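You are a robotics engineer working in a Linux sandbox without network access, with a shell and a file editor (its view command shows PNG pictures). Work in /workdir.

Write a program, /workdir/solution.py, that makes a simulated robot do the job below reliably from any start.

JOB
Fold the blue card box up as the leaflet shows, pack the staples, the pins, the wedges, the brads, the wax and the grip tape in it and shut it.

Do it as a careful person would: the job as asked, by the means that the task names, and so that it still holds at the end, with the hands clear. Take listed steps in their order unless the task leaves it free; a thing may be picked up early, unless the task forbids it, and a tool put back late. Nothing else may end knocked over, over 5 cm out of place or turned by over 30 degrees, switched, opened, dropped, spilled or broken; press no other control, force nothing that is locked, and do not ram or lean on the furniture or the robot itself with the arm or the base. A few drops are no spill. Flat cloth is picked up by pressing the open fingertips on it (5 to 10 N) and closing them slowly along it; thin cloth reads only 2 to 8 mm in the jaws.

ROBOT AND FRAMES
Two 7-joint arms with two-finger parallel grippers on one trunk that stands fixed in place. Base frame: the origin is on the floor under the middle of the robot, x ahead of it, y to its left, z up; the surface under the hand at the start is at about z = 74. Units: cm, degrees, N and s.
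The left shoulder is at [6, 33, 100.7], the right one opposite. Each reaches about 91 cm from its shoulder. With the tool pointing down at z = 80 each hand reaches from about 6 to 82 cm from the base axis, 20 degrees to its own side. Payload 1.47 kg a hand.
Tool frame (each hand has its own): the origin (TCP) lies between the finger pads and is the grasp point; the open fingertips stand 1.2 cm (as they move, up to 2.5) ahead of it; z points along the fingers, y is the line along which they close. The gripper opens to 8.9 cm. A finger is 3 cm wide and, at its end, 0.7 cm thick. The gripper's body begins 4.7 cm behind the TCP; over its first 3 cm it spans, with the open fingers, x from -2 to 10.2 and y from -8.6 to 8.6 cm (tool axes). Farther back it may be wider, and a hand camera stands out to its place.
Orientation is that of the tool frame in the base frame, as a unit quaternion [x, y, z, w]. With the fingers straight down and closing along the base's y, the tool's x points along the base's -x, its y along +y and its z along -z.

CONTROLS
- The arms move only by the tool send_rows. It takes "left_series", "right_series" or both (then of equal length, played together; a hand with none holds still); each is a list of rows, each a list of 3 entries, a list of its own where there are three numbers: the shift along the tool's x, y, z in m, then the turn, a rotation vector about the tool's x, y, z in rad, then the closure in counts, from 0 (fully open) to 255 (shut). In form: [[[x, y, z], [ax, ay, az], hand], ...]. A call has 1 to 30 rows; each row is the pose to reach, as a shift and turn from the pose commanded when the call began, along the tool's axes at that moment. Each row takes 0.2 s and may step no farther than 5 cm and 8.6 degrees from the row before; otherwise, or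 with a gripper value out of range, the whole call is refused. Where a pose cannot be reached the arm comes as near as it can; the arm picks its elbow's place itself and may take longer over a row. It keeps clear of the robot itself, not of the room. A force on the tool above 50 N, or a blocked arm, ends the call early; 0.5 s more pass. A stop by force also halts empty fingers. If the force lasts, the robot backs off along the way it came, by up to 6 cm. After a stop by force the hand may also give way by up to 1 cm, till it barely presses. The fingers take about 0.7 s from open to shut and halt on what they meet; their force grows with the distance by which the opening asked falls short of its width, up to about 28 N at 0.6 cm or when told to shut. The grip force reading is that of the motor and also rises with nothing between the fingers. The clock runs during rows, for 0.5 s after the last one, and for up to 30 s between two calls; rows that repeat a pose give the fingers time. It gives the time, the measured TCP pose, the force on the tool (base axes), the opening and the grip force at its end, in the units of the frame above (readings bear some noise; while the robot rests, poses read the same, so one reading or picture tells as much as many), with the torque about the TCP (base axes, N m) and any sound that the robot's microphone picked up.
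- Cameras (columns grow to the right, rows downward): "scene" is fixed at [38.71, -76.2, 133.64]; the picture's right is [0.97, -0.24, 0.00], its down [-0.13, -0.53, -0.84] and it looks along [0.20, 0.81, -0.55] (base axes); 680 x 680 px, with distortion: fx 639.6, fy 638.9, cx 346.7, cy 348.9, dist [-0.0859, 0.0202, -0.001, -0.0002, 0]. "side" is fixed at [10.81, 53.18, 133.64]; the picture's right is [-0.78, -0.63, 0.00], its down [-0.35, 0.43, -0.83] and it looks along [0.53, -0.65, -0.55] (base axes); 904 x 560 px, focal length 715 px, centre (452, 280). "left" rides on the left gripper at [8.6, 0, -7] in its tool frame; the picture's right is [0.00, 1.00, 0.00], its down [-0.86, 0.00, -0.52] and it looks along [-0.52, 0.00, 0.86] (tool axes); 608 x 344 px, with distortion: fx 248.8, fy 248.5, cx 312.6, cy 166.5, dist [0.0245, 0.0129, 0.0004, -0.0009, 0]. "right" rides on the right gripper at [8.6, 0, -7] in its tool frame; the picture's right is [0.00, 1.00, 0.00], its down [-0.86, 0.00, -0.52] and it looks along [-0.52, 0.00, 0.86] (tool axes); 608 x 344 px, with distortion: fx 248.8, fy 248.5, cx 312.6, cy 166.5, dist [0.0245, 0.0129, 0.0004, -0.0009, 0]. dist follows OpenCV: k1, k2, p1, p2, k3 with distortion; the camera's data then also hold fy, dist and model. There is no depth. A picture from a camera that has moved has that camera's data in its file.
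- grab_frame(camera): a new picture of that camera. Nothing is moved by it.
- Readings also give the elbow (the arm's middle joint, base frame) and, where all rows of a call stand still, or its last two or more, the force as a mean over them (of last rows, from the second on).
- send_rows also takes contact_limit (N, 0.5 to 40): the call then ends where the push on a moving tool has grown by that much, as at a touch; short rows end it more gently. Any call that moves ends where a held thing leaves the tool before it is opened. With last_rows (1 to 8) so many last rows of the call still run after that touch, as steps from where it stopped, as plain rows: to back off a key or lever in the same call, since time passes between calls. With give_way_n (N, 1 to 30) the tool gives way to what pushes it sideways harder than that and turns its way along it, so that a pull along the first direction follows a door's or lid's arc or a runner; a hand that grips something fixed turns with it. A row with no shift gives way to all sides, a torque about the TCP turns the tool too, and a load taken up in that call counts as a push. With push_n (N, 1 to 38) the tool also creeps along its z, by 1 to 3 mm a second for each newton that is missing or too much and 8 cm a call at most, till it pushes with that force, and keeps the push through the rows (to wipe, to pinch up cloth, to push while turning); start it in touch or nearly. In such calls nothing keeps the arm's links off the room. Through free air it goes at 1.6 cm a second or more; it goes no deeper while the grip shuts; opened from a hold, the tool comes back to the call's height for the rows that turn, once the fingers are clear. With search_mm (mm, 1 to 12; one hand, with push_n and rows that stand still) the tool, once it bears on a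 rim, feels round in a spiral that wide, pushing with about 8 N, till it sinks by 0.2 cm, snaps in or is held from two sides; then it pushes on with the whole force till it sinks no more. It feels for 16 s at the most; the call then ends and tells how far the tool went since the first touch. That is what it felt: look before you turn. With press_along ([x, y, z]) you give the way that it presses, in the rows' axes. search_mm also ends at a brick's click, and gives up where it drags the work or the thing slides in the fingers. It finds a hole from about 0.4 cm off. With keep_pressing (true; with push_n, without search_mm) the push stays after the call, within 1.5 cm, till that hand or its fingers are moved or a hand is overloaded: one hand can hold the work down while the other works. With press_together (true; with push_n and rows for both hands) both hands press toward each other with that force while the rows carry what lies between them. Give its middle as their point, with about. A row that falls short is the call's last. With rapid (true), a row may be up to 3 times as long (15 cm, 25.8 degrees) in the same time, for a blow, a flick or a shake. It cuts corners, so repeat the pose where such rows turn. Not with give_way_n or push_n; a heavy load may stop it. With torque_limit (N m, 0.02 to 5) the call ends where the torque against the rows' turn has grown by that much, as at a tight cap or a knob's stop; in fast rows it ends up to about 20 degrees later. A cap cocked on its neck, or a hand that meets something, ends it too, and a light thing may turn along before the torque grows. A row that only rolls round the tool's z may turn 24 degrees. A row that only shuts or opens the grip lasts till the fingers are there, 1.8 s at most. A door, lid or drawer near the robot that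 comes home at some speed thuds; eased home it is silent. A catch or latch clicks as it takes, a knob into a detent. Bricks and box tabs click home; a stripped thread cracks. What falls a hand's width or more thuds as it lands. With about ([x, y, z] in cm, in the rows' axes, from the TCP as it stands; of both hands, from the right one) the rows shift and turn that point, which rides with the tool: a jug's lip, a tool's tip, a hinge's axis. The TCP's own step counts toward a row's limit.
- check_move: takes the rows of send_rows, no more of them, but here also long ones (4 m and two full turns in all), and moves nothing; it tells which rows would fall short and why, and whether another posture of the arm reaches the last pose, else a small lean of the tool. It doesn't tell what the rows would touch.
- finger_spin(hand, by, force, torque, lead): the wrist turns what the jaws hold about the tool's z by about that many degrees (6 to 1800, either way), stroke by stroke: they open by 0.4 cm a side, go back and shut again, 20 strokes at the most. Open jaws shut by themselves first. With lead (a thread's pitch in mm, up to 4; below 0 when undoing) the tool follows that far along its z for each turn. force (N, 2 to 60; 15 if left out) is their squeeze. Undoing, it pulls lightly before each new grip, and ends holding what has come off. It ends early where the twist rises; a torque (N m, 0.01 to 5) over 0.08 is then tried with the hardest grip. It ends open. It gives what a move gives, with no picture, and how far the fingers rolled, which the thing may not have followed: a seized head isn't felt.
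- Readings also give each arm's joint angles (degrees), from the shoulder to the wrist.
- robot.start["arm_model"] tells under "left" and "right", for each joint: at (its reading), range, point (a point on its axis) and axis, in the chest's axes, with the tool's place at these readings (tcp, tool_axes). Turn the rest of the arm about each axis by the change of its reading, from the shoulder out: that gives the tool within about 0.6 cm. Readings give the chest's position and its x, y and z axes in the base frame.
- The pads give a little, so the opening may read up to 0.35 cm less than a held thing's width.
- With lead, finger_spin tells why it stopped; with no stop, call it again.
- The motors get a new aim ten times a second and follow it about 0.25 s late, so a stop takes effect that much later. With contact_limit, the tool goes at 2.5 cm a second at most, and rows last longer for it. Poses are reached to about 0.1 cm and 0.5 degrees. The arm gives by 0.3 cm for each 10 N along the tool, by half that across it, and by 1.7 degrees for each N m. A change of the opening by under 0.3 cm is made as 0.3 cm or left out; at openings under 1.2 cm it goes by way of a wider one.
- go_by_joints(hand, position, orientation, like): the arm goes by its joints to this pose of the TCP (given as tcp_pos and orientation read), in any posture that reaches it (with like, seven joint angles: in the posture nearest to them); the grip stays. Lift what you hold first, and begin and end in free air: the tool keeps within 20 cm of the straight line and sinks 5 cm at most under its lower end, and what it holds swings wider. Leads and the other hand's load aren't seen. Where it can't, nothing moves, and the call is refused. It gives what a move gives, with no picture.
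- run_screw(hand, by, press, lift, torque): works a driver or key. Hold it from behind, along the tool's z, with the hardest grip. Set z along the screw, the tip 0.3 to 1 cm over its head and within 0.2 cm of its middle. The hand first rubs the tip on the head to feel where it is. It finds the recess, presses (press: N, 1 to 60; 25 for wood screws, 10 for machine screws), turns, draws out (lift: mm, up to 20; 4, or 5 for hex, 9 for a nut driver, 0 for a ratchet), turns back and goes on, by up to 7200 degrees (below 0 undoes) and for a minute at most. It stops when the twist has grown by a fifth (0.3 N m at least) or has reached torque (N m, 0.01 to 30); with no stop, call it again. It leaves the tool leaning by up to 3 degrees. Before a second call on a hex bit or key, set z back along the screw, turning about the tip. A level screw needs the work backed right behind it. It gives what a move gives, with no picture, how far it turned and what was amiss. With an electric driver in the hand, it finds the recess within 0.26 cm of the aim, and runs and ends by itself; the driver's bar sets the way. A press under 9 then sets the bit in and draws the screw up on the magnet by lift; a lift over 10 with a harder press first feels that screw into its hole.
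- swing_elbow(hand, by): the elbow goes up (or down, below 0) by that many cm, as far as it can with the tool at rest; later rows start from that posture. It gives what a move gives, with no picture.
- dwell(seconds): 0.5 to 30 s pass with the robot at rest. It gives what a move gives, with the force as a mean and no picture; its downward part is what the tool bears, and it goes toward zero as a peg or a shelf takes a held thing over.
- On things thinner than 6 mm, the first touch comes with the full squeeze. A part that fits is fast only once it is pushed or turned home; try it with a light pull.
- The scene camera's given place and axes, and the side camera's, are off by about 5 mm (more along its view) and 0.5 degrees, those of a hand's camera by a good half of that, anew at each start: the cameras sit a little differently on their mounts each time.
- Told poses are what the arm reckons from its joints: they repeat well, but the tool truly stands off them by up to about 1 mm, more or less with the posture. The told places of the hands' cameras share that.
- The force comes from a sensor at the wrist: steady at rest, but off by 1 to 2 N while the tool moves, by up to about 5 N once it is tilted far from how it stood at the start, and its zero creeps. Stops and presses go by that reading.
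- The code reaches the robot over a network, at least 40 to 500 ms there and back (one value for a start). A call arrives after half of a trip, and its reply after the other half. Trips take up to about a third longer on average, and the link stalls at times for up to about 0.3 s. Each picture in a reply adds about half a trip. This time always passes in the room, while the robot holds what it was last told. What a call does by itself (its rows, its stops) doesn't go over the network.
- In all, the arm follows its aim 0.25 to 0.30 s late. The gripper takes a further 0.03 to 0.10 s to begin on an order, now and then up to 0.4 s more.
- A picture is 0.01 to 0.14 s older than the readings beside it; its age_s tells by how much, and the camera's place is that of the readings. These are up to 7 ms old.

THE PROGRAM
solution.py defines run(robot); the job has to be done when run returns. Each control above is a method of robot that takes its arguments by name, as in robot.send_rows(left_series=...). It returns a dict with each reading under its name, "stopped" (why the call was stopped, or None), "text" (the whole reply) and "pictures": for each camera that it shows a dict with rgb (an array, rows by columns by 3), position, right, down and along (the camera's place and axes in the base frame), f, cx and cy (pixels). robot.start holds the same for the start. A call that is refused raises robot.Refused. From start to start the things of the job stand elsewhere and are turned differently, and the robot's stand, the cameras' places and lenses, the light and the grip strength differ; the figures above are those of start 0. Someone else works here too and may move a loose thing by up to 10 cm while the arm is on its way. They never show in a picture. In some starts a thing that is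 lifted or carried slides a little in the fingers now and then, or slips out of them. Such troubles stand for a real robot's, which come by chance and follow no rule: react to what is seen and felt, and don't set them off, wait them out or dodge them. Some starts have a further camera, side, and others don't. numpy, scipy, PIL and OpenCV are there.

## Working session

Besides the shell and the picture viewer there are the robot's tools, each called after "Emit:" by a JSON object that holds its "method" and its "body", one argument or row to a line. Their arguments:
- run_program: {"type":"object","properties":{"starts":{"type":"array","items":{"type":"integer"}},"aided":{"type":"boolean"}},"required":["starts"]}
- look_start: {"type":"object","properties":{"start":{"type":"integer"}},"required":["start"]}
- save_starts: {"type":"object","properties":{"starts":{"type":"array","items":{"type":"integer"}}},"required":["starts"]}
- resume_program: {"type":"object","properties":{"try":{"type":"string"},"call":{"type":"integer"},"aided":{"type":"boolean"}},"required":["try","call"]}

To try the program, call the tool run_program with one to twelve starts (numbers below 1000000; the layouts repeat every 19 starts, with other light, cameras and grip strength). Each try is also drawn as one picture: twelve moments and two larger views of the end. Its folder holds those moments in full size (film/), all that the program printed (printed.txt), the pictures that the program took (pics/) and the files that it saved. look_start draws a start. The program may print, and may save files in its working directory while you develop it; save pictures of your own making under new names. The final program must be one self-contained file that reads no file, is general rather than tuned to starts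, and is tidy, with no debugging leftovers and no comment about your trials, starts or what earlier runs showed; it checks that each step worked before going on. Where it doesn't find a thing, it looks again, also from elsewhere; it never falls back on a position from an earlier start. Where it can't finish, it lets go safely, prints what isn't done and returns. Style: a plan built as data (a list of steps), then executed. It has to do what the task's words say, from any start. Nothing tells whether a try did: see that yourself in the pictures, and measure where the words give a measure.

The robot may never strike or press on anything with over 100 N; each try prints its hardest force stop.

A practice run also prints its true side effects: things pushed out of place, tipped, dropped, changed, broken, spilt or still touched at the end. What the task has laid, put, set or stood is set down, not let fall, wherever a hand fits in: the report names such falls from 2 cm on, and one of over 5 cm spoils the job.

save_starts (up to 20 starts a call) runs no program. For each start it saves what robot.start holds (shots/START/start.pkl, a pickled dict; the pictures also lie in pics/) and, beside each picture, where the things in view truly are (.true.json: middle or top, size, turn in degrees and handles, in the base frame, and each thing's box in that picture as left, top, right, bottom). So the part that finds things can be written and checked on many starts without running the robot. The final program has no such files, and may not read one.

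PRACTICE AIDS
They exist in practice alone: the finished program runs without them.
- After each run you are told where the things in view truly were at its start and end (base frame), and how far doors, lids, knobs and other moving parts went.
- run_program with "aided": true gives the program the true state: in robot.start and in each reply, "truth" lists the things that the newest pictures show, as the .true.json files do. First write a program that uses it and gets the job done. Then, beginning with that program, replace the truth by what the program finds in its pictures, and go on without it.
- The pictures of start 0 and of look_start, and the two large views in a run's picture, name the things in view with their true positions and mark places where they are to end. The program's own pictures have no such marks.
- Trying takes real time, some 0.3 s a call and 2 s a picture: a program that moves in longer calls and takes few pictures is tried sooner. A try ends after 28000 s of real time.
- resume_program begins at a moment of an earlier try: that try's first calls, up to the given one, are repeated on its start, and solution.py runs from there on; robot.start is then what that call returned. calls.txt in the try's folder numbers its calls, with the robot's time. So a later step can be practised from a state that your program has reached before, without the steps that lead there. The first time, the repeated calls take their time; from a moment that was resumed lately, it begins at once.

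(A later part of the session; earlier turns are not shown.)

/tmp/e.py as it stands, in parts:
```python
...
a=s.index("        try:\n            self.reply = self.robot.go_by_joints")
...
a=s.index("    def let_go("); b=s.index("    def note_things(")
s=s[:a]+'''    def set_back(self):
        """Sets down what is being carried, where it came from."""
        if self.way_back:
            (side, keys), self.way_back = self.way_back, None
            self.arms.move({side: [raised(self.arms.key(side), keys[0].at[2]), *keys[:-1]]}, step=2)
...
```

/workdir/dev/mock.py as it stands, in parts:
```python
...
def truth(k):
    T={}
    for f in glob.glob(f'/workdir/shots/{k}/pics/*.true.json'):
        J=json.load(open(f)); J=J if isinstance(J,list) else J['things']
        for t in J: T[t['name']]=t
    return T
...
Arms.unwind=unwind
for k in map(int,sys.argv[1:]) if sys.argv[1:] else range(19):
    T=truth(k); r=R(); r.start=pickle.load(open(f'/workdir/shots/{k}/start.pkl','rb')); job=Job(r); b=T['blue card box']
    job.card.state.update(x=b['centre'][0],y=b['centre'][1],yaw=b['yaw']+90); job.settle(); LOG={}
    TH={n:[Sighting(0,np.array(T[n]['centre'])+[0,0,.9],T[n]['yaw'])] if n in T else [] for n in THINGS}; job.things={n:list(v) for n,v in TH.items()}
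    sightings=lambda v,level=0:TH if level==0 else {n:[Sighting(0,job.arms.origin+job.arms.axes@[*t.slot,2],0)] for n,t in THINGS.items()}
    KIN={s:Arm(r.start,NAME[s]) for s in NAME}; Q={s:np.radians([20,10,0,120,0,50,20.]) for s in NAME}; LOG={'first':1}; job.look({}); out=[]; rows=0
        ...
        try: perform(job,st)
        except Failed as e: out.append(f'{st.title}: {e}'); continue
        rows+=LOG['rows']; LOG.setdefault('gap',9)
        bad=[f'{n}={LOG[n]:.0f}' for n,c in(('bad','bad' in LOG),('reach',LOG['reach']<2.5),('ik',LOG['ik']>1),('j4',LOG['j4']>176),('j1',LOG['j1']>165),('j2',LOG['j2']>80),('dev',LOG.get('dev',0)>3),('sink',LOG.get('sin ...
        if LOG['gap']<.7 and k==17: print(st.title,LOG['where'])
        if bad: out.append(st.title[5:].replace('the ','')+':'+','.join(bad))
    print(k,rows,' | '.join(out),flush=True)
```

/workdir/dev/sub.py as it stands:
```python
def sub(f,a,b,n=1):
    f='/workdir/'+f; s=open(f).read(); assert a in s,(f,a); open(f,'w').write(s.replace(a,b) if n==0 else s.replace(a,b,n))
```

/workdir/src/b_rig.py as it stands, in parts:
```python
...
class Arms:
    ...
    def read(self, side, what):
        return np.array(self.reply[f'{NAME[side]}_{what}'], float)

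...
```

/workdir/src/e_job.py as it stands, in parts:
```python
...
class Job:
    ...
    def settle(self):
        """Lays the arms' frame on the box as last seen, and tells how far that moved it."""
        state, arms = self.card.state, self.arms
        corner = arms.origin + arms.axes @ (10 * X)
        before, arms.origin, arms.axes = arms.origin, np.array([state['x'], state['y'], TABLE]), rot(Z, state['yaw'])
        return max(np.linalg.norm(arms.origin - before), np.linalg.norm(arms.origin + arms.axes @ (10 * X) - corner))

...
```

Emit:
{"method": "run_program", "body": {
  "starts": [0,3,11,13],
  "aided": true
}}

```text
start 0: the program ran to its end; ended at 1069 s after 505 calls; force stops 0; side effects: none; picture: runs/055_start0/film.png
truly, at the start (base frame, cm): blue card box middle [51.8, -9.8, 74.1], turned -82.0 degrees; staples middle [46.5, 16.9, 74.9], turned 155.0 degrees; blue card box inside top [52.0, -9.8, 74.3], turned -82.0 degrees; pins middle [55.9, -28.4, 74.9], turned 24.0 degrees; wedges middle [54.8, 11.3, 74.9], turned -66.0 degrees; brads middle [67.8, -27.7, 74.9], turned -109.0 degrees; wax middle [36.3, 7.8, 74.9], turned -33.0 degrees; grip tape middle [68.8, 13.6, 74.9], turned -176.0 degrees; blue card box left side middle [50.2, 1.2, 74.1], turned to 0.0 degrees (shut 90.0, open 0.0); blue card box left back ear middle [59.4, 2.5, 74.1], turned to 0.0 degrees (shut 90.0, open 0.0); blue card box left front ear middle [40.8, -0.2, 74.1], turned to -0.0 degrees (shut 90.0, open 0.0); blue card box right front ear middle [44.0, -22.1, 74.1], turned to -0.0 degrees (shut 90.0, open 0.0); blue card box left lid wing middle [68.6, 2.8, 74.1], turned to 0.0 degrees (shut 90.0, open 0.0); blue card box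 inner wall middle [37.2, -11.9, 74.1], turned to 0.0 degrees (shut 90.0, open 0.0); blue card box wall top middle [39.9, -11.5, 74.1], turned to -0.0 degrees (shut 90.0, open 0.0); blue card box front wall middle [42.6, -11.2, 74.1], turned to -0.0 degrees (shut 90.0, open 0.0)
truly, at the end (base frame, cm): blue card box middle [53.5, -9.6, 74.1], turned -84.0 degrees; staples middle [56.2, -3.9, 75.2], turned -174.0 degrees; blue card box inside top [53.6, -9.6, 74.3], turned -84.0 degrees; pins middle [57.4, -14.4, 75.2], turned 6.0 degrees; wedges middle [51.0, -4.3, 75.2], turned -175.0 degrees; brads middle [52.0, -15.1, 75.2], turned 6.0 degrees; wax middle [57.3, -9.1, 75.2], turned 12.0 degrees; grip tape middle [51.4, -9.7, 75.2], turned -57.0 degrees; blue card box right lid wing middle [54.6, -17.7, 77.1], turned to 93.4 degrees (shut 90.0, open 0.0); blue card box left lid wing middle [52.9, -1.4, 77.1], turned to 89.1 degrees (shut 90.0, open 0.0); blue card box right side middle [54.4, -18.3, 76.6], turned to 89.2 degrees (shut 90.0, open 0.0); blue card box left side middle [52.6, -1.0, 76.6], turned to 89.2 degrees (shut 90.0, open 0.0); blue card box right back ear middle [60.6, -14.9, 76.6], turned to 89.5 degrees (shut 90.0, open 0.0); blue card box left back ear middle [59.4, -3.0, 76.6], turned to 89.5 degrees (shut 90.0, open 0.0); blue card box lid middle [54.0, -9.6, 78.9], turned to 91.3 degrees (shut 90.0, open 0.0); blue card box right front ear middle [47.5, -16.1, 76.6], turned to 89.6 degrees (shut 90.0, open 0.0)
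truly, parts that move: blue card box left side turns from 90 (shut) to 0 (open) degrees: 0 at the start, 0 to 140.4 on the way, 89.2 at the end; blue card box left back ear turns from 90 (shut) to 0 (open) degrees: 0 at the start, -12.3 to 160.6 on the way, 89.5 at the end; blue card box left front ear turns from 90 (shut) to 0 (open) degrees: -0 at the start, -12.3 to 152.9 on the way, 89.6 at the end; blue card box right front ear turns from 90 (shut) to 0 (open) degrees: -0 at the start, -10 to 154.8 on the way, 89.6 at the end; blue card box left lid wing turns from 90 (shut) to 0 (open) degrees: 0 at the start, 0 to 159.5 on the way, 89.1 at the end; blue card box inner wall turns from 90 (shut) to 0 (open) degrees: 0 at the start, 0 to 123 on the way, 106.6 at the end; blue card box wall top turns from 90 (shut) to 0 (open) degrees: -0 at the start, -0 to 82.7 on the way, 72.2 at the end; blue card box front wall turns from 90 (shut) to 0 (open) degrees: -0 at the start, -0.2 to 91.8 on the way, 89.7 at the end
  [18 t=26 v1] find the blank: q=0.94 err(0.1,0.0,0)
  [55 t=115 v2] left side up: q=0.93 err(0.1,0.0,0) ls=81/84
  [90 t=203 v3] right side up: q=0.91 err(0.1,0.1,0) ls=83/84 rs=80/83
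  [112 t=251 v4] left front ear in: q=0.90 err(0.1,0.2,-0) ls=83/84 lfe=87/85 rs=79/83
  [135 t=298 v5] right front ear in: q=0.87 err(0.1,0.2,-0) ls=83/84 lfe=87/85 rs=80/83 rfe=87/85
  [170 t=376 v6] front wall up: q=0.89 err(0.1,0.1,-1) fw=43 wt=11 iw=17/27 ls=82/83 lfe=88/85 rs=79/82 rfe=87/85
   heard[193] click, click
  [204 t=453 v7] inner wall in: q=0.91 err(0.1,0.2,0) fw=89 wt=97/81 iw=91/98 ls=89/89 lfe=86/90 rs=85/89 rfe=85/90
  [223 t=494 v8] left back ear in: q=0.93 err(0.1,0.2,-0) wt=90/80 iw=90/100 lbe=89/88
  [242 t=535 v9] right back ear in: q=0.93 err(0.1,0.2,-1) wt=90/78 iw=90/101 lbe=90/88 rbe=88/87
   BOX MOVED [250] t=549.9 [-0.4  0.   2.1  0. ]
   BOX MOVED [252] t=557.2 [ 0.4  0.1 -1.9  0. ]
  [262 t=578 v10] back wall up: q=0.83 err(0.2,0.3,-0) wt=90/76 iw=90/103 bw=85/84 lid=4/6 lbe=90/89 rbe=88
  [273 t=609 v11] wings in: q=0.76 err(0.1,0.3,0) bw=83/82 lid=5/8 lbe=90/89 rbe=88/89 rw=102/94
  [289 t=649 v12] wings in: q=0.68 err(0.2,0.2,0) bw=83/81 lid=7/8 lbe=90/89 lw=88/89 rbe=88/89 rw=100/94
  [292 t=652 v13] wings in: q=0.68 err(0.2,0.2,0) bw=83/81 lid=7/8 lbe=90 lw=87/89 rbe=88/89 rw=95/94
  [310 t=690 v14] tuck in: q=0.77 err(0.2,0.2,-0) bw=42 tuck=55 lbe=91/88 lw=92/89 rbe=88/87 rw=97/93
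  [336 t=734 v15] pack the staples: q=0.77 err(0.2,0.1,-0) bw=42 tuck=55 lbe=92/88 lw=91/89 rbe=88/87 rw=97/93
  [362 t=776 v16] pack the pins: q=0.78 err(0.2,0.1,-0) bw=42 tuck=55 lbe=91/88 lw=91/89 rbe=88/87 rw=96/93
  [396 t=838 v17] pack the wedges: q=0.79 err(0.2,0.1,-0) bw=42 tuck=55 lbe=91/88 lw=90/89 rbe=88/87 rw=97/93
  [422 t=884 v18] pack the brads: q=0.79 err(0.1,0.1,-0) bw=42 tuck=55 lbe=92/88 lw=91/89 rbe=88/87 rw=97/93
  [448 t=928 v19] pack the wax: q=0.78 err(0.1,0.1,-0) bw=42 tuck=55 lbe=92/88 lw=91/89 rbe=88/87 rw=97/93
  [474 t=978 v20] pack the grip tape: q=0.79 err(0.1,0.1,-0) bw=42 tuck=55 lbe=92/88 lw=91/89 rbe=88/87 rw=96/93
  [505 t=1068 v21] shut the lid: q=0.91 err(0.1,0.2,-0) bw=90 lid=91/91 lbe=92/90 lw=91/89 rbe=88/90 rw=96/93
The box is folded, packed and shut.
calls 505 sim 1068 real 958

start 3: the program ran to its end; ended at 696 s after 341 calls; force stops 0; side effects: none; picture: runs/055_start3/film.png
truly, at the start (base frame, cm): blue card box middle [45.9, -11.1, 74.1], turned -123.0 degrees; staples middle [31.6, 6.2, 74.9], turned -73.0 degrees; blue card box inside top [46.1, -11.2, 74.3], turned -123.0 degrees; pins middle [35.4, -32.6, 74.9], turned 94.0 degrees; wedges middle [54.2, 9.2, 74.9], turned 93.0 degrees; brads middle [62.6, -38.6, 74.9], turned -114.0 degrees; wax middle [32.0, -40.6, 74.9], turned -112.0 degrees; grip tape middle [47.3, 12.3, 74.9], turned -91.0 degrees; blue card box left front ear middle [43.9, 3.4, 74.1], turned to -0.0 degrees (shut 90.0, open 0.0); stop collar middle [50.5, -48.0, 74.6], turned -90.0 degrees; blue card box right lid wing middle [56.0, -29.4, 74.1], turned to 0.0 degrees (shut 90.0, open 0.0); blue card box left side middle [51.9, -1.7, 74.1], turned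 to 0.0 degrees (shut 90.0, open 0.0); leather grip middle [42.5, -48.0, 74.9], turned -90.0 degrees; blue card box right back ear middle [47.8, -25.4, 74.1], turned to 0.0 degrees (shut 90.0, open 0.0); cap nut middle [59.0, -47.5, 75.0], turned -90.0 degrees; blue card box front wall middle [38.1, -6.0, 74.1], turned to -0.0 degrees (shut 90.0, open 0.0)
truly, at the end (base frame, cm): blue card box middle [46.9, -11.6, 74.1], turned -128.0 degrees; staples middle [31.6, 6.2, 74.9], turned -73.0 degrees; blue card box inside top [47.0, -11.7, 74.3], turned -128.0 degrees; pins middle [35.4, -32.6, 74.9], turned 94.0 degrees; wedges middle [54.2, 9.2, 74.9], turned 93.0 degrees; brads middle [62.6, -38.6, 74.9], turned -114.0 degrees; wax middle [32.0, -40.6, 74.9], turned -112.0 degrees; grip tape middle [47.3, 12.3, 74.9], turned -91.0 degrees; blue card box right lid wing middle [53.2, -29.1, 81.6], turned to 1.4 degrees (shut 90.0, open 0.0); blue card box left lid wing middle [65.4, -13.3, 81.5], turned to 0.1 degrees (shut 90.0, open 0.0); blue card box right side middle [41.6, -18.4, 76.6], turned to 89.7 degrees (shut 90.0, open 0.0); blue card box left side middle [52.2, -4.7, 76.6], turned to 89.6 degrees (shut 90.0, open 0.0); blue card box right back ear middle [48.5, -20.4, 76.6], turned to 86.4 degrees (shut 90.0, open 0.0); blue card box left back ear middle [55.8, -10.9, 76.6], turned to 88.1 degrees (shut 90.0, open 0.0); blue card box right front ear middle [38.1, -12.1, 76.6], turned to 89.6 degrees (shut 90.0, open 0.0); blue card box left front ear middle [45.2, -3.0, 76.6], turned to 89.6 degrees (shut 90.0, open 0.0)
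truly, parts that move: blue card box left front ear turns from 90 (shut) to 0 (open) degrees: -0 at the start, -12.3 to 154.4 on the way, 89.6 at the end; blue card box right lid wing turns from 90 (shut) to 0 (open) degrees: 0 at the start, 0 to 5.2 on the way, 1.4 at the end; blue card box left side turns from 90 (shut) to 0 (open) degrees: 0 at the start, 0 to 140.4 on the way, 89.6 at the end; blue card box right back ear turns from 90 (shut) to 0 (open) degrees: 0 at the start, -11.9 to 158 on the way, 86.4 at the end; blue card box front wall turns from 90 (shut) to 0 (open) degrees: -0 at the start, -0.1 to 91.9 on the way, 89.4 at the end; blue card box right side turns from 90 (shut) to 0 (open) degrees: 0 at the start, 0 to 140.3 on the way, 89.7 at the end; blue card box right front ear turns from 90 (shut) to 0 (open) degrees: -0 at the start, -12 to 152.4 on the way, 89.6 at the end; blue card box back wall turns from 90 (shut) to 0 (open) degrees: -0 at the start, -0.1 to 83.8 on the way, 48.5 at the end
  [18 t=23 v1] find the blank: q=0.95 err(0.1,0.0,0)
  [56 t=112 v2] left side up: q=0.89 err(0.0,-0.0,0) ls=80/84
  [90 t=191 v3] right side up: q=0.90 err(0.1,0.0,-0) ls=82/84 rs=82/84
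  [112 t=235 v4] left front ear in: q=0.91 err(0.1,0.1,-0) ls=82/83 lfe=88/85 rs=81/84
  [135 t=279 v5] right front ear in: q=0.91 err(0.1,0.1,-0) ls=82/83 lfe=88/85 rs=83/84 rfe=85/84
  [169 t=352 v6] front wall up: q=0.86 err(0.2,0.1,-1) fw=39 wt=18 iw=14/28 ls=82/82 lfe=89/85 rs=81/82 rfe=86/84
   heard[189] click, click
  [198 t=423 v7] inner wall in: q=0.74 err(-0.1,-0.0,0) fw=39/89 wt=18/88 iw=14/91 ls=82/89 lfe=89/90 rs=81/89 rfe=86/90
Trouble in "fold the inner wall in": the left arm does not reach far enough
  [199 t=424 v8] inner wall in: q=0.74 err(-0.1,-0.0,0) fw=39/89 wt=18/88 iw=14/91 ls=82/89 lfe=89/90 rs=81/89 rfe=86/90
Trouble in looking again: the left arm does not reach far enough
  [237 t=508 v9] inner wall in: q=0.92 err(0.1,0.1,-0) fw=89 wt=101/92 iw=89/87 ls=90/90 lfe=89/90 rs=87/90 rfe=80/90
  [256 t=546 v10] left back ear in: q=0.94 err(0.1,0.1,-1) lbe=88/88
  [275 t=585 v11] right back ear in: q=0.95 err(0.1,0.1,-0) lbe=87/88 rbe=88/86
   BOX MOVED [283] t=598.4 [-0.3  0.2  2.1  0. ]
   BOX MOVED [285] t=605.5 [ 0.4 -0.3 -1.8  0. ]
  [295 t=626 v12] back wall up: q=0.83 err(-0.1,-0.1,-0) bw=84/84 lid=5/6 lbe=87 rbe=87/89
Trouble in "fold the wings in": the left arm does not reach far enough
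  [302 t=637 v13] wings in: q=0.81 err(0.1,0.0,-1) bw=42 lbe=88/88 rbe=87/87
Trouble in "fold the wings in": the left arm does not reach far enough
  [315 t=656 v14] wings in: q=0.79 err(0.1,0.1,-1) bw=41 lbe=88/88 rbe=87/86
Trouble in "fold the wings in": the left arm does not reach far enough
  [328 t=675 v15] wings in: q=0.77 err(0.1,0.1,-1) bw=41 lbe=87/88 rbe=87/86
Trouble in "fold the wings in": the left arm does not reach far enough
  [341 t=695 v16] wings in: q=0.79 err(0.1,0.1,-0) bw=40 lbe=87/88 rbe=88/86
Not done: fold the wings in; fold the tuck in; pack the staples; pack the pins; pack the wedges; pack the brads; pack the wax; pack the grip tape; shut the lid
calls 341 sim 695 real 603

start 11: the program ran to its end; ended at 996 s after 539 calls; force stops 0; side effects: none; picture: runs/055_start11/film.png
truly, at the start (base frame, cm): blue card box middle [42.3, 1.9, 74.1], turned -58.0 degrees; staples middle [41.0, 20.7, 74.9], turned -61.0 degrees; blue card box inside top [42.5, 2.0, 74.3], turned -58.0 degrees; pins middle [35.8, -26.4, 74.9], turned 158.0 degrees; wedges middle [58.1, 27.9, 74.9], turned 24.0 degrees; brads middle [37.0, -17.5, 74.9], turned 70.0 degrees; wax middle [57.2, -18.7, 74.9], turned -22.0 degrees; grip tape middle [40.1, 29.5, 74.9], turned -24.0 degrees; blue card box left back ear middle [44.3, 16.2, 74.1], turned to 0.0 degrees (shut 90.0, open 0.0); blue card box left side middle [36.4, 11.2, 74.1], turned to 0.0 degrees (shut 90.0, open 0.0); blue card box right front ear middle [40.3, -12.5, 74.1], turned to -0.0 degrees (shut 90.0, open 0.0); blue card box left lid wing middle [52.5, 20.2, 74.1], turned to 0.0 degrees (shut 90.0, open 0.0); blue card box front wall middle [34.5, -3.1, 74.1],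 turned to -0.0 degrees (shut 90.0, open 0.0); blue card box wall top middle [32.2, -4.6, 74.1], turned to -0.0 degrees (shut 90.0, open 0.0); blue card box inner wall middle [29.9, -6.0, 74.1], turned to 0.0 degrees (shut 90.0, open 0.0); blue card box back wall middle [50.2, 6.9, 74.1], turned to -0.0 degrees (shut 90.0, open 0.0)
truly, at the end (base frame, cm): blue card box middle [40.6, 4.8, 74.1], turned -43.0 degrees; staples middle [41.0, 20.7, 74.9], turned -61.0 degrees; blue card box inside top [40.7, 4.9, 74.3], turned -43.0 degrees; pins middle [35.8, -26.4, 74.9], turned 158.0 degrees; wedges middle [58.1, 27.9, 74.9], turned 24.0 degrees; brads middle [36.5, -17.6, 74.9], turned 67.0 degrees; wax middle [57.2, -18.7, 74.9], turned -22.0 degrees; grip tape middle [40.1, 29.5, 74.9], turned -24.0 degrees; blue card box left lid wing middle [43.4, 22.6, 82.4], turned to 1.4 degrees (shut 90.0, open 0.0); blue card box right lid wing middle [55.8, 9.3, 83.6], turned to 91.6 degrees (shut 90.0, open 0.0); blue card box left side middle [34.2, 10.7, 76.6], turned to 89.3 degrees (shut 90.0, open 0.0); blue card box right side middle [46.9, -1.1, 76.6], turned to 88.9 degrees (shut 90.0, open 0.0); blue card box left back ear middle [40.8, 13.8, 76.6], turned to 86.2 degrees (shut 90.0, open 0.0); blue card box right back ear middle [49.5, 5.6, 76.6], turned to 87.9 degrees (shut 90.0, open 0.0); blue card box lid flap middle [54.6, 19.9, 88.1], turned to 0.2 degrees (shut 90.0, open 0.0); blue card box lid middle [50.6, 15.7, 82.2], turned to 0.6 degrees (shut 90.0, open 0.0)
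truly, parts that move: blue card box left back ear turns from 90 (shut) to 0 (open) degrees: 0 at the start, -11.4 to 156.8 on the way, 86.2 at the end; blue card box left side turns from 90 (shut) to 0 (open) degrees: 0 at the start, 0 to 140 on the way, 89.3 at the end; blue card box right front ear turns from 90 (shut) to 0 (open) degrees: -0 at the start, -12.2 to 153.4 on the way, 89.6 at the end; blue card box left lid wing turns from 90 (shut) to 0 (open) degrees: 0 at the start, 0 to 6.6 on the way, 1.4 at the end; blue card box front wall turns from 90 (shut) to 0 (open) degrees: -0 at the start, -0.2 to 91.7 on the way, 89.6 at the end; blue card box wall top turns from 90 (shut) to 0 (open) degrees: -0 at the start, -0 to 91 on the way, 77.1 at the end; blue card box inner wall turns from 90 (shut) to 0 (open) degrees: 0 at the start, 0 to 122 on the way, 101.9 at the end; blue card box back wall turns from 90 (shut) to 0 (open) degrees: -0 at the start, -0.2 to 84.7 on the way, 48.6 at the end
 ls=80/83 rs=83/84
  [109 t=223 v4] left front ear in: q=0.81 err(0.0,-0.0,0) ls=83/84 lfe=85/84 rs=80/84
  [131 t=265 v5] right front ear in: q=0.81 err(0.1,-0.2,1) ls=80/84 lfe=86/84 rs=83/84 rfe=89/84
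  [165 t=336 v6] front wall up: q=0.78 err(0.1,-0.2,0) fw=41 wt=10 iw=18/23 ls=79/82 lfe=87/84 rs=81/82 rfe=89/84
   heard[188] click, click
  [201 t=410 v7] inner wall in: q=0.80 err(0.1,-0.3,0) fw=91 wt=66/89 iw=90/90 ls=86/89 lfe=82/90 rs=88/89 rfe=79/90
  [220 t=448 v8] left back ear in: q=0.80 err(0.1,-0.2,-0) lbe=86/86
  [239 t=485 v9] right back ear in: q=0.78 err(0.1,-0.3,0) wt=90/86 lbe=85/86 rbe=85/88
   BOX MOVED [247] t=498.0 [-0.4 -0.3  2.2  0. ]
   BOX MOVED [249] t=505.1 [ 0.3  0.3 -1.8  1. ]
  [268 t=533 v10] back wall up: q=0.46 err(0.7,0.0,0) bw=0/83 lid=0/6 lbe=85/89 rbe=85/89
Trouble in "fold the back wall up": the box cannot be made out
  [275 t=544 v11] back wall up: q=0.70 err(0.1,-0.2,1) bw=41 lbe=85/86 rbe=84/88
  [304 t=592 v12] back wall up: q=0.44 err(0.6,0.0,-0) bw=41/84 lid=0/6 lbe=85/89 rbe=84/89
Trouble in "fold the back wall up": the box cannot be made out
  [311 t=603 v13] back wall up: q=0.69 err(0.2,-0.2,0) bw=44 lbe=85/86 rbe=83/88
  [340 t=650 v14] back wall up: q=0.47 err(0.7,-0.0,0) bw=44/84 lid=0/5 lbe=85/89 rbe=83/89
Trouble in "fold the back wall up": the box cannot be made out
  [347 t=662 v15] back wall up: q=0.66 err(0.1,-0.1,0) bw=45 lbe=85/86 rbe=84/88
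  [376 t=710 v16] back wall up: q=0.57 err(-0.1,-0.0,-0) bw=84/84 lid=6/5 lbe=85/89 rbe=84/89
  [395 t=745 v17] wings in: q=0.51 err(0.1,0.1,-0) bw=84/82 lid=6/7 lbe=85/89 rbe=84/89 rw=0/87
Trouble in "fold the wings in": the box cannot be made out
  [414 t=774 v18] wings in: q=0.63 err(0.2,-0.2,-0) bw=46 lbe=88/86 rbe=85/88 rw=0/87
  [450 t=846 v19] wings in: q=0.27 err(0.7,0.1,-0) bw=46/82 lid=0/7 lbe=88/89 rbe=85/89 rw=0/92
Trouble in "fold the wings in": the box cannot be made out
  [469 t=874 v20] wings in: q=0.60 err(0.1,-0.1,1) bw=46 lbe=87/86 rbe=84/88 rw=0/92
Trouble in "fold the wings in": the right arm does not reach far enough
  [506 t=939 v21] wings in: q=0.61 err(0.2,-0.2,1) bw=46 lbe=87/86 rbe=85/88 rw=0/92
Trouble in "fold the wings in": the right arm does not reach far enough
  [539 t=995 v22] wings in: q=0.59 err(0.2,-0.1,0) bw=46 lbe=87/86 rbe=85/88 rw=0/92
Not done: fold the wings in; fold the tuck in; pack the staples; pack the pins; pack the wedges; pack the brads; pack the wax; pack the grip tape; shut the lid
calls 539 sim 995 real 1033

start 13: the program ran to its end; ended at 1153 s after 540 calls; force stops 0; side effects: none; picture: runs/055_start13/film.png
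truly, at the start (base frame, cm): blue card box middle [53.6, -9.6, 74.1], turned -88.0 degrees; staples middle [38.2, 10.7, 74.9], turned 171.0 degrees; blue card box inside top [53.7, -9.6, 74.3], turned -88.0 degrees; pins middle [61.1, -41.8, 74.9], turned -145.0 degrees; wedges middle [36.1, 2.4, 74.9], turned 4.0 degrees; brads middle [61.6, -33.7, 74.9], turned -132.0 degrees; wax middle [52.8, -38.2, 74.9], turned -142.0 degrees; grip tape middle [53.7, 11.7, 74.9], turned 94.0 degrees; blue card box left front ear middle [43.6, 1.1, 74.1], turned to -0.0 degrees (shut 90.0, open 0.0); blue card box right front ear middle [44.5, -21.0, 74.1], turned to -0.0 degrees (shut 90.0, open 0.0); blue card box inner wall middle [38.8, -10.2, 74.1], turned to -0.0 degrees (shut 90.0, open 0.0); blue card box wall top middle [41.5, -10.1, 74.1], turned to -0.0 degrees (shut 90.0, open 0.0); blue card box left side middle [53.1, 1.5, 74.1], turned to -0.0 degrees (shut 90.0, open 0.0); blue card box front wall middle [44.2, -10.0, 74.1], turned to -0.0 degrees (shut 90.0, open 0.0); blue card box right side middle [54.0, -20.7, 74.1], turned to -0.0 degrees (shut 90.0, open 0.0); leather grip middle [47.5, -48.0, 74.9], turned -90.0 degrees
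truly, at the end (base frame, cm): blue card box middle [54.2, -9.3, 74.1], turned -91.0 degrees; staples middle [57.6, -4.0, 75.2], turned 178.0 degrees; blue card box inside top [54.4, -9.3, 74.3], turned -91.0 degrees; pins middle [56.8, -14.8, 75.2], turned -2.0 degrees; wedges middle [52.2, -3.9, 75.2], turned -3.0 degrees; brads middle [51.7, -14.5, 75.2], turned -2.0 degrees; wax middle [57.8, -9.4, 75.2], turned -142.0 degrees; grip tape middle [51.9, -9.2, 75.2], turned 124.0 degrees; blue card box right lid wing middle [54.4, -17.6, 77.1], turned to 88.2 degrees (shut 90.0, open 0.0); blue card box left lid wing middle [54.8, -1.1, 77.1], turned to 89.8 degrees (shut 90.0, open 0.0); blue card box right side middle [54.0, -18.0, 76.6], turned to 89.2 degrees (shut 90.0, open 0.0); blue card box left side middle [54.5, -0.7, 76.6], turned to 89.2 degrees (shut 90.0, open 0.0); blue card box right back ear middle [60.7, -15.5, 76.6], turned to 89.5 degrees (shut 90.0, open 0.0); blue card box left back ear middle [61.0, -3.5, 76.6], turned to 89.5 degrees (shut 90.0, open 0.0); blue card box lid middle [54.9, -9.4, 78.9], turned to 92.0 degrees (shut 90.0, open 0.0); blue card box right front ear middle [47.5, -14.9, 76.6], turned to 89.6 degrees (shut 90.0, open 0.0)
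truly, parts that move: blue card box left front ear turns from 90 (shut) to 0 (open) degrees: -0 at the start, -10.1 to 153.1 on the way, 89.6 at the end; blue card box right front ear turns from 90 (shut) to 0 (open) degrees: -0 at the start, -13 to 152.4 on the way, 89.6 at the end; blue card box inner wall turns from 90 (shut) to 0 (open) degrees: -0 at the start, -0 to 123 on the way, 104.7 at the end; blue card box wall top turns from 90 (shut) to 0 (open) degrees: -0 at the start, -0 to 84.1 on the way, 74.1 at the end; blue card box left side turns from 90 (shut) to 0 (open) degrees: -0 at the start, -0 to 139.4 on the way, 89.2 at the end; blue card box front wall turns from 90 (shut) to 0 (open) degrees: -0 at the start, -0.3 to 91.1 on the way, 89.7 at the end; blue card box right side turns from 90 (shut) to 0 (open) degrees: -0 at the start, -0 to 140.8 on the way, 89.2 at the end; blue card box right back ear turns from 90 (shut) to 0 (open) degrees: 0 at the start, -13 to 157.5 on the way, 89.5 at the end
ls=81/83
  [90 t=208 v3] right side up: q=0.89 err(-0.1,0.0,-0) ls=82/83 rs=82/84
  [113 t=257 v4] left front ear in: q=0.88 err(-0.1,0.1,-1) ls=83/83 lfe=86/85 rs=81/84
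  [136 t=306 v5] right front ear in: q=0.88 err(0.0,0.0,-1) ls=82/83 lfe=86/85 rs=82/84 rfe=88/85
  [170 t=385 v6] front wall up: q=0.88 err(-0.0,0.0,-1) fw=41 wt=15 iw=18/32 ls=81/82 lfe=87/85 rs=81/83 rfe=88/85
   heard[191] click, click
  [203 t=463 v7] inner wall in: q=0.90 err(0.0,0.1,-0) fw=89 wt=97/82 iw=90/97 ls=89/89 lfe=86/90 rs=87/89 rfe=87/90
  [222 t=506 v8] left back ear in: q=0.87 err(0.0,0.1,-0) wt=90/81 iw=90/98 lbe=95/88
  [241 t=548 v9] right back ear in: q=0.87 err(-0.0,0.0,-1) wt=90/79 iw=90/100 lbe=90/88 rbe=87/88
   BOX MOVED [249] t=562.9 [-0.4 -0.1  2.1  0. ]
   BOX MOVED [251] t=570.4 [ 0.4 -0.1 -1.8  0. ]
  [261 t=592 v10] back wall up: q=0.70 err(0.0,0.2,0) wt=90/77 iw=90/102 bw=86/84 lbe=90 rbe=87/89
  [272 t=623 v11] wings in: q=0.73 err(0.1,0.2,0) bw=85/81 lid=3/8 lbe=90/89 lw=96/90 rbe=87/89
  [287 t=664 v12] wings in: q=0.58 err(0.1,0.2,-0) bw=85/81 lid=3/8 lbe=90/89 lw=95/90 rbe=87/89 rw=120/88
  [290 t=666 v13] wings in: q=0.60 err(-0.1,0.2,-1) bw=84/81 lid=3/8 lbe=90/89 lw=94/90 rbe=87 rw=119/88
  [313 t=716 v14] tuck in: q=0.80 err(0.0,0.1,-1) bw=42 tuck=55 lbe=90/88 lw=93/90 rbe=86/87 rw=95/88
Trouble in "pack the staples": the staples has slipped out
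  [330 t=746 v15] pack the staples: q=0.82 err(0.0,0.1,-1) bw=41 tuck=55 lbe=90/88 lw=92/90 rbe=87/87 rw=92/88
Trouble in "pack the staples": the staples has slipped out
  [353 t=787 v16] pack the staples: q=0.80 err(0.0,0.1,-0) bw=41 tuck=56 lbe=90/88 lw=92/90 rbe=87/87 rw=90/88
  [383 t=840 v17] pack the staples: q=0.79 err(-0.0,0.1,-0) bw=40 tuck=56 lbe=90/88 lw=91/90 rbe=88/87 rw=91/88
  [409 t=889 v18] pack the pins: q=0.80 err(-0.1,0.1,-1) bw=41 tuck=56 lbe=90/88 lw=92/90 rbe=88/87 rw=93/88
  [435 t=932 v19] pack the wedges: q=0.79 err(-0.0,0.1,-0) bw=41 tuck=56 lbe=90/88 lw=91/90 rbe=88/87 rw=92/88
  [461 t=979 v20] pack the brads: q=0.78 err(-0.1,0.1,-1) bw=41 tuck=56 lbe=90/88 lw=91/90 rbe=88/87 rw=92/88
  [487 t=1024 v21] pack the wax: q=0.79 err(-0.0,0.1,-0) bw=40 tuck=56 lbe=90/88 lw=92/90 rbe=88/87 rw=91/88
  [513 t=1070 v22] pack the grip tape: q=0.79 err(-0.1,0.1,-0) bw=41 tuck=55 lbe=90/88 lw=92/90 rbe=88/87 rw=92/88
  [540 t=1151 v23] shut the lid: q=0.77 err(0.0,0.0,-1) bw=88 lid=92/92 lbe=90/90 lw=92/90 rbe=88/90 rw=92/88
The box is folded, packed and shut.
calls 540 sim 1151 real 1066
```

View /workdir/runs/055_start0/film.png

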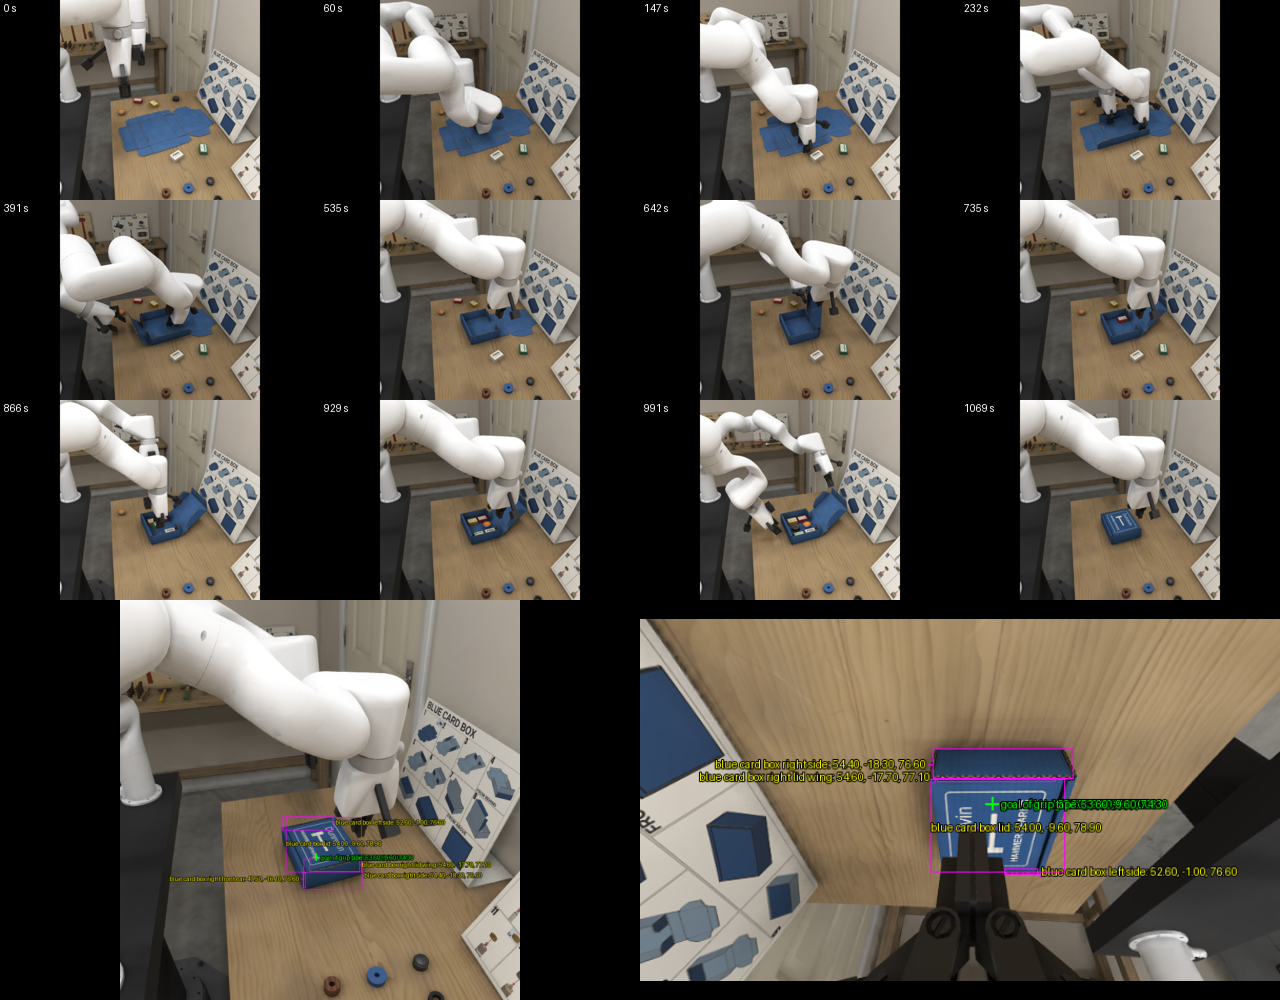

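```bash
cd /workdir && cat dev/sh.py && python3 dev/sh.py 055_start11 10 16 17 19 20
```

```text
import sys,glob,cv2,numpy as np
d=sorted(glob.glob('/workdir/runs/*'))[-1] if sys.argv[1]=='-' else glob.glob(f'/workdir/runs/{sys.argv[1]}*')[0]
fs=[d+'/v%03d.jpg'%int(a) for a in sys.argv[2:]] or sorted(glob.glob(d+'/v*.jpg'))[-3:]
im=np.vstack([cv2.imread(f) for f in fs]); 
if len(fs)>3: im=cv2.resize(im,None,fx=.7,fy=.7,interpolation=cv2.INTER_AREA)
cv2.imwrite('/tmp/m.png',im)
```

View /tmp/m.png

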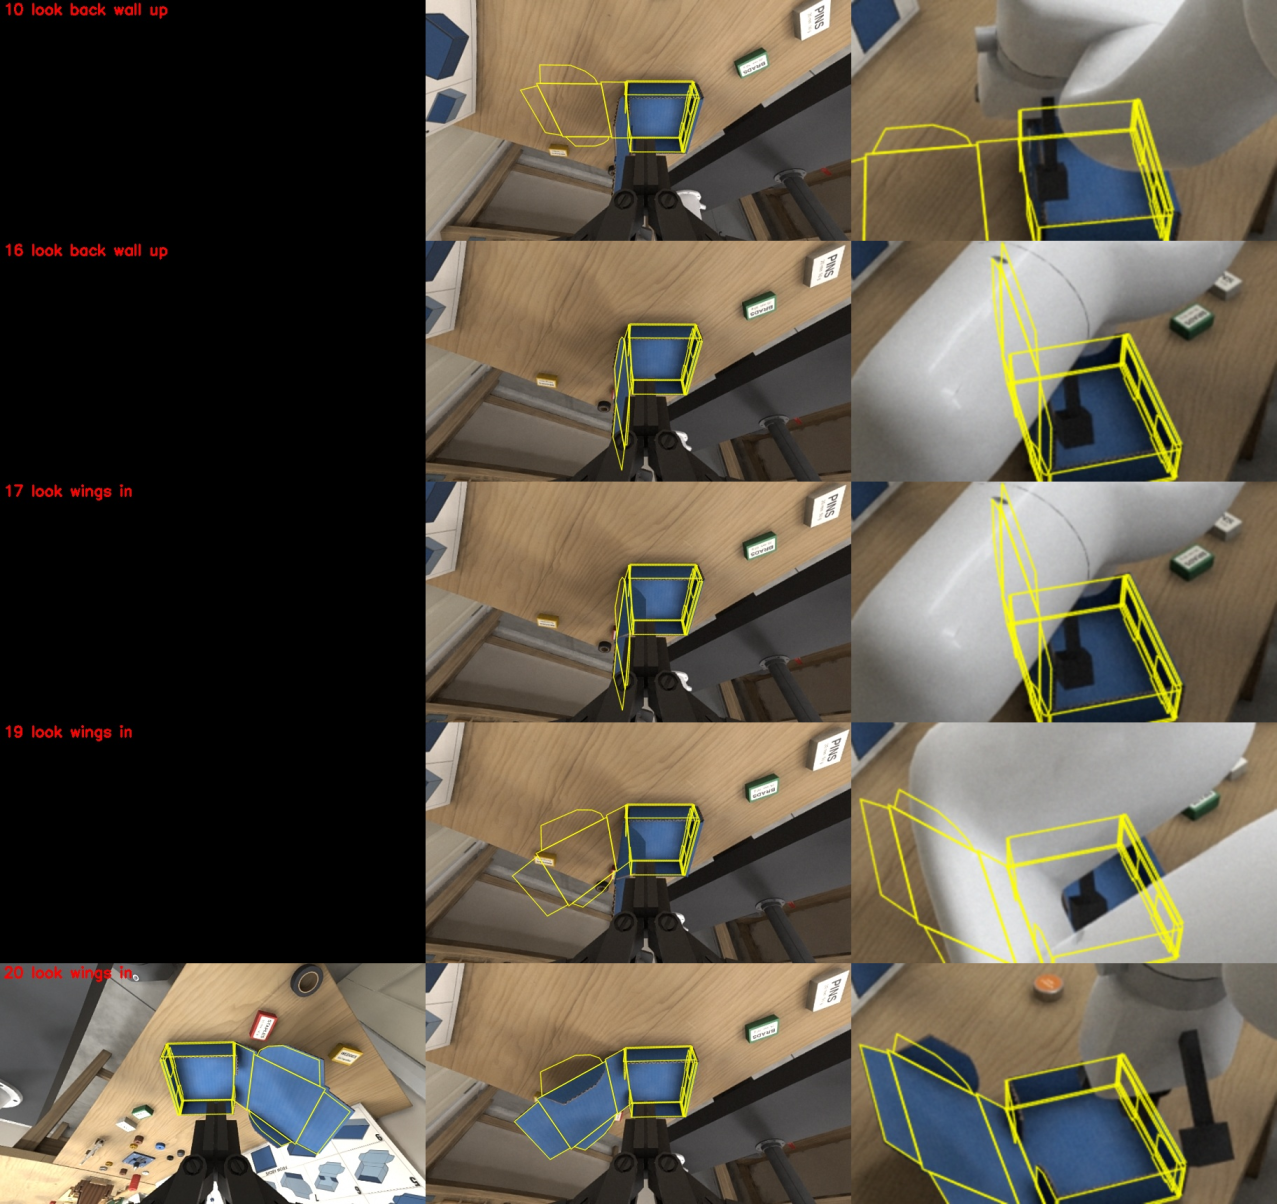

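```bash
cd /workdir && grep -n "inner wall turns\|wall top turns" -o -r runs/04*/ 2>/dev/null | head -3; ls runs/055_start11 | head -80 | tr '\n' ' '; grep -c . runs/055_start11/calls.txt; sed -n '240,275p' runs/055_start11/calls.txt | cut -c1-150
```

```text
calls.txt film film.png p001.pkl p002.pkl p003.pkl p004.pkl p005.pkl p006.pkl p007.pkl p008.pkl p009.pkl p010.pkl p011.pkl p012.pkl p013.pkl p014.pkl p015.pkl p016.pkl p017.pkl p018.pkl p019.pkl p020.pkl p021.pkl p022.pkl pics printed.txt solution.py st109.pkl st131.pkl st165.pkl st18.pkl st201.pkl st220.pkl st239.pkl st376.pkl st51.pkl st87.pkl v001.jpg v002.jpg v003.jpg v004.jpg v005.jpg v006.jpg v007.jpg v008.jpg v009.jpg v010.jpg v011.jpg v012.jpg v013.jpg v014.jpg v015.jpg v016.jpg v017.jpg v018.jpg v019.jpg v020.jpg v021.jpg v022.jpg 539
240 487.4 s go_by_joints
241 491.6 s send_rows
242 491.7 s grab_frame
243 491.9 s grab_frame
244 492.0 s grab_frame
245 493.7 s send_rows
246 495.7 s send_rows
247 498.0 s send_rows
248 501.9 s send_rows
249 505.1 s send_rows
250 509.8 s send_rows
251 513.2 s send_rows
252 516.6 s send_rows
253 517.5 s send_rows
254 519.1 s send_rows
255 520.9 s send_rows
256 522.8 s send_rows
257 525.2 s send_rows
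258 525.3 s grab_frame
259 525.4 s grab_frame
260 527.7 s send_rows
261 527.8 s grab_frame
262 528.0 s grab_frame
263 530.4 s send_rows
264 530.5 s grab_frame
265 530.6 s grab_frame
266 533.0 s send_rows
267 533.0 s grab_frame
268 533.2 s grab_frame
269 537.6 s send_rows
270 539.2 s send_rows
271 541.1 s send_rows
272 544.5 s send_rows
273 544.6 s grab_frame
274 544.7 s grab_frame
275 544.9 s grab_frame
```

```bash
cd /workdir && python3 - <<'E'
exec(open('/workdir/dev/sub.py').read())
sub('dev/mock.py',"for k in map(int,sys.argv[1:]) if sys.argv[1:] else range(19):\n    T=truth(k);",
"""for arg in sys.argv[1:]:
    pose=[float(a) for a in arg.split(',')] if ',' in arg else None; k=16 if pose else int(arg)
    T=truth(k);""")
sub('dev/mock.py',"job.settle(); LOG={}\n","""job.settle(); LOG={}
    if pose: job.card.state.update(x=pose[0],y=pose[1],yaw=pose[2]); job.settle(); T={}
""")
sub('dev/mock.py',"except Failed as e: out.append(f'{st.title}: {e}'); continue","""except Failed as e:
            import traceback; tb=[f for f in traceback.extract_tb(sys.exc_info()[2]) if f.name not in('move','travel','shift','perform','<module>','<lambda>','check','grip','press','unwind')]
            out.append(f'{st.title[5:].replace("the ","")} FAIL '+'>'.join(f'{f.name}:{f.lineno}' for f in tb[-2:])+('' if 'reach' in str(e) else str(e))); job.card.state.update({c:v[0] for c,v in st.folds.items()}); continue""")
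sub('dev/mock.py',"print(k,rows,","print(arg,rows,")
E
cat > dev/grid <<'E'
cd /workdir/dev; A=""; B=""
for x in 36 45 54; do for y in -11 9; do A="$A $x,$y,-35 $x,$y,0"; B="$B $x,$y,35"; done; B="$B $x,0,-35 $x,0,35"; done
(python3 mock.py $A > /tmp/a.txt & python3 mock.py $B > /tmp/b.txt; wait); cat /tmp/a.txt /tmp/b.txt | sort
E
chmod +x dev/grid; time timeout 570 dev/grid | cut -c1-600
```

```text
36,-11,-35 1677 left side up:j4=180 | right side up:j4=181 | left front ear in:dev=8 | right front ear in:j4=177 | back wall up:ik=15,j4=181 | wings in:ik=13,j4=181,j2=116
36,-11,0 1690 right front ear in:ik=4,j4=181
36,-11,35 1723 wings in:j4=181,dev=12 | tuck in:ik=1 | lid:ik=152,j4=181,j2=101,dev=14,sink=8
36,0,-35 1675 left side up:j4=180,j1=175 | right side up:j4=180 | left back ear in:j1=175 | back wall up:j1=175 | wings in:ik=46,j4=181,j2=116 | tuck in:ik=36,j1=175,dev=13,sink=11,jgap=0
36,0,35 1675 left side up:j4=180 | right side up:j4=180,j1=175 | right back ear in:j1=173 | back wall up:j1=175 | wings in:ik=46,j4=181,j2=116 | tuck in:ik=36,j1=175,dev=13,sink=11,jgap=0
36,9,-35 1689 left back ear in:ik=3 | back wall up:ik=3 | wings in:j4=181,dev=12 | lid:ik=203,j4=176,j2=114,dev=7
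36,9,0 1690 left front ear in:j4=180
36,9,35 1710 left side up:j4=181 | right side up:j4=180,dev=5 | wings in:ik=11,j4=181,j2=113,dev=12
45,-11,-35 1439 left back ear in:reach=2 | wings in FAIL fold_wings:257>fold_wing:243 | tuck in:reach=2
45,-11,0 1691 
45,-11,35 1700 wings in:reach=1 | lid:dev=7,sink=21
45,0,-35 1708 wings in:reach=2,j4=180 | tuck in:j1=175,dev=8,sink=23
45,0,35 1708 wings in:reach=2,j4=180 | tuck in:j1=175,dev=8,sink=23
45,9,-35 1699 right side up:j1=175,dev=7,sink=21 | wings in:reach=2,j4=177 | lid:dev=7,sink=21
45,9,0 1691 
45,9,35 1661 wings in:reach=1,j4=178
54,-11,-35 1092 left side up:reach=1 | right side up FAIL look:59 | left front ear in:reach=2 | right front ear in FAIL fold_ear:80>approach:105 | front wall up:reach=2,jgap=0 | inner wall in:reach=2 | left back ear in FAIL fold_ear:83>approach:105 | right back ear in:reach=2 | back wall up:reach=2 | wings in FAIL fold_wings:257>fold_wing:243 | tuck in:reach=2 | lid:reach=2
54,-11,0 1691 right front ear in:reach=1
54,-11,35 1184 front wall up:reach=1 | wings in FAIL fold_wings:257>fold_wing:243 | lid FAIL look:63
54,0,-35 1043 left side up:ik=1 | right side up:reach=2,dev=6 | front wall up FAIL look:59 | inner wall in:reach=2 | left back ear in:reach=-0,ik=7 | wings in FAIL fold_wings:257>fold_wing:243 | lid FAIL look:63
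54,0,35 1043 left side up:reach=2 | left front ear in:dev=7 | front wall up FAIL look:59 | inner wall in:reach=2 | right back ear in:reach=-0,ik=6 | wings in FAIL fold_wings:257>fold_wing:243 | lid FAIL look:63
54,9,-35 1184 front wall up:reach=1 | wings in FAIL fold_wings:257>fold_wing:243 | lid FAIL look:63
54,9,0 1691 left front ear in:reach=2
54,9,35 1209 left side up:reach=1 | right side up:reach=1 | left front ear in FAIL fold_ear:80>approach:105 | right front ear in:reach=2 | front wall up:reach=2 | inner wall in:reach=2,dev=4,sink=4 | left back ear in:reach=2 | right back ear in FAIL fold_ear:83>approach:105 | back wall up:reach=2,jgap=0 | wings in FAIL fold_wings:257>fold_wing:243 | tuck in:reach=2 | lid:reach=2
real	0m20.250s
user	0m39.141s
sys	0m0.359s
```

```bash
cd /workdir && sed -n '313,385p' runs/055_start13/calls.txt | cut -c1-100 | tr '\n' ';'; echo; python3 dev/sh.py 055_start13 14 15 16 17; ls runs/055_start13/pics | wc -l
```

```text
313 717.5 s grab_frame;314 719.5 s send_rows;315 722.0 s go_by_joints;316 723.5 s send_rows;317 725.3 s send_rows;318 725.6 s grab_frame;319 729.2 s send_rows;320 729.5 s grab_frame;321 731.2 s send_rows;322 733.2 s send_rows;323 735.1 s send_rows;324 736.9 s send_rows;325 738.2 s send_rows;326 740.9 s send_rows;327 746.2 s send_rows;328 746.4 s grab_frame;329 746.9 s grab_frame;330 747.4 s grab_frame;331 749.2 s send_rows;332 753.2 s send_rows;333 753.5 s grab_frame;334 753.9 s grab_frame;335 757.8 s send_rows;336 759.5 s go_by_joints;337 760.9 s send_rows;338 762.7 s send_rows;339 763.0 s grab_frame;340 766.7 s send_rows;341 767.0 s grab_frame;342 768.7 s send_rows;343 770.7 s send_rows;344 772.6 s send_rows;345 774.5 s send_rows;346 776.7 s send_rows;347 777.9 s send_rows;348 780.0 s send_rows;349 782.7 s send_rows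;350 787.1 s send_rows;351 787.4 s grab_frame;352 787.8 s grab_frame;353 788.2 s grab_frame;354 790.1 s send_rows;355 794.1 s send_rows;356 794.5 s grab_frame;357 794.9 s grab_frame;358 798.7 s send_rows;359 800.9 s go_by_joints;360 802.9 s send_rows;361 804.7 s send_rows;362 805.0 s grab_frame;363 808.6 s send_rows;364 809.0 s grab_frame;365 810.6 s send_rows;366 812.6 s send_rows;367 814.5 s send_rows;368 817.1 s send_rows;369 820.8 s send_rows;370 821.1 s grab_frame;371 821.5 s grab_frame;372 822.0 s grab_frame;373 825.2 s send_rows;374 828.0 s send_rows;375 830.1 s send_rows;376 831.5 s send_rows;377 833.6 s send_rows;378 833.9 s grab_frame;379 835.3 s send_rows;380 839.8 s send_rows;381 840.1 s grab_frame;382 840.5 s grab_frame;383 840.9 s grab_frame;384 843.0 s send_rows;385 845.3 s go_by_joints;
304
```

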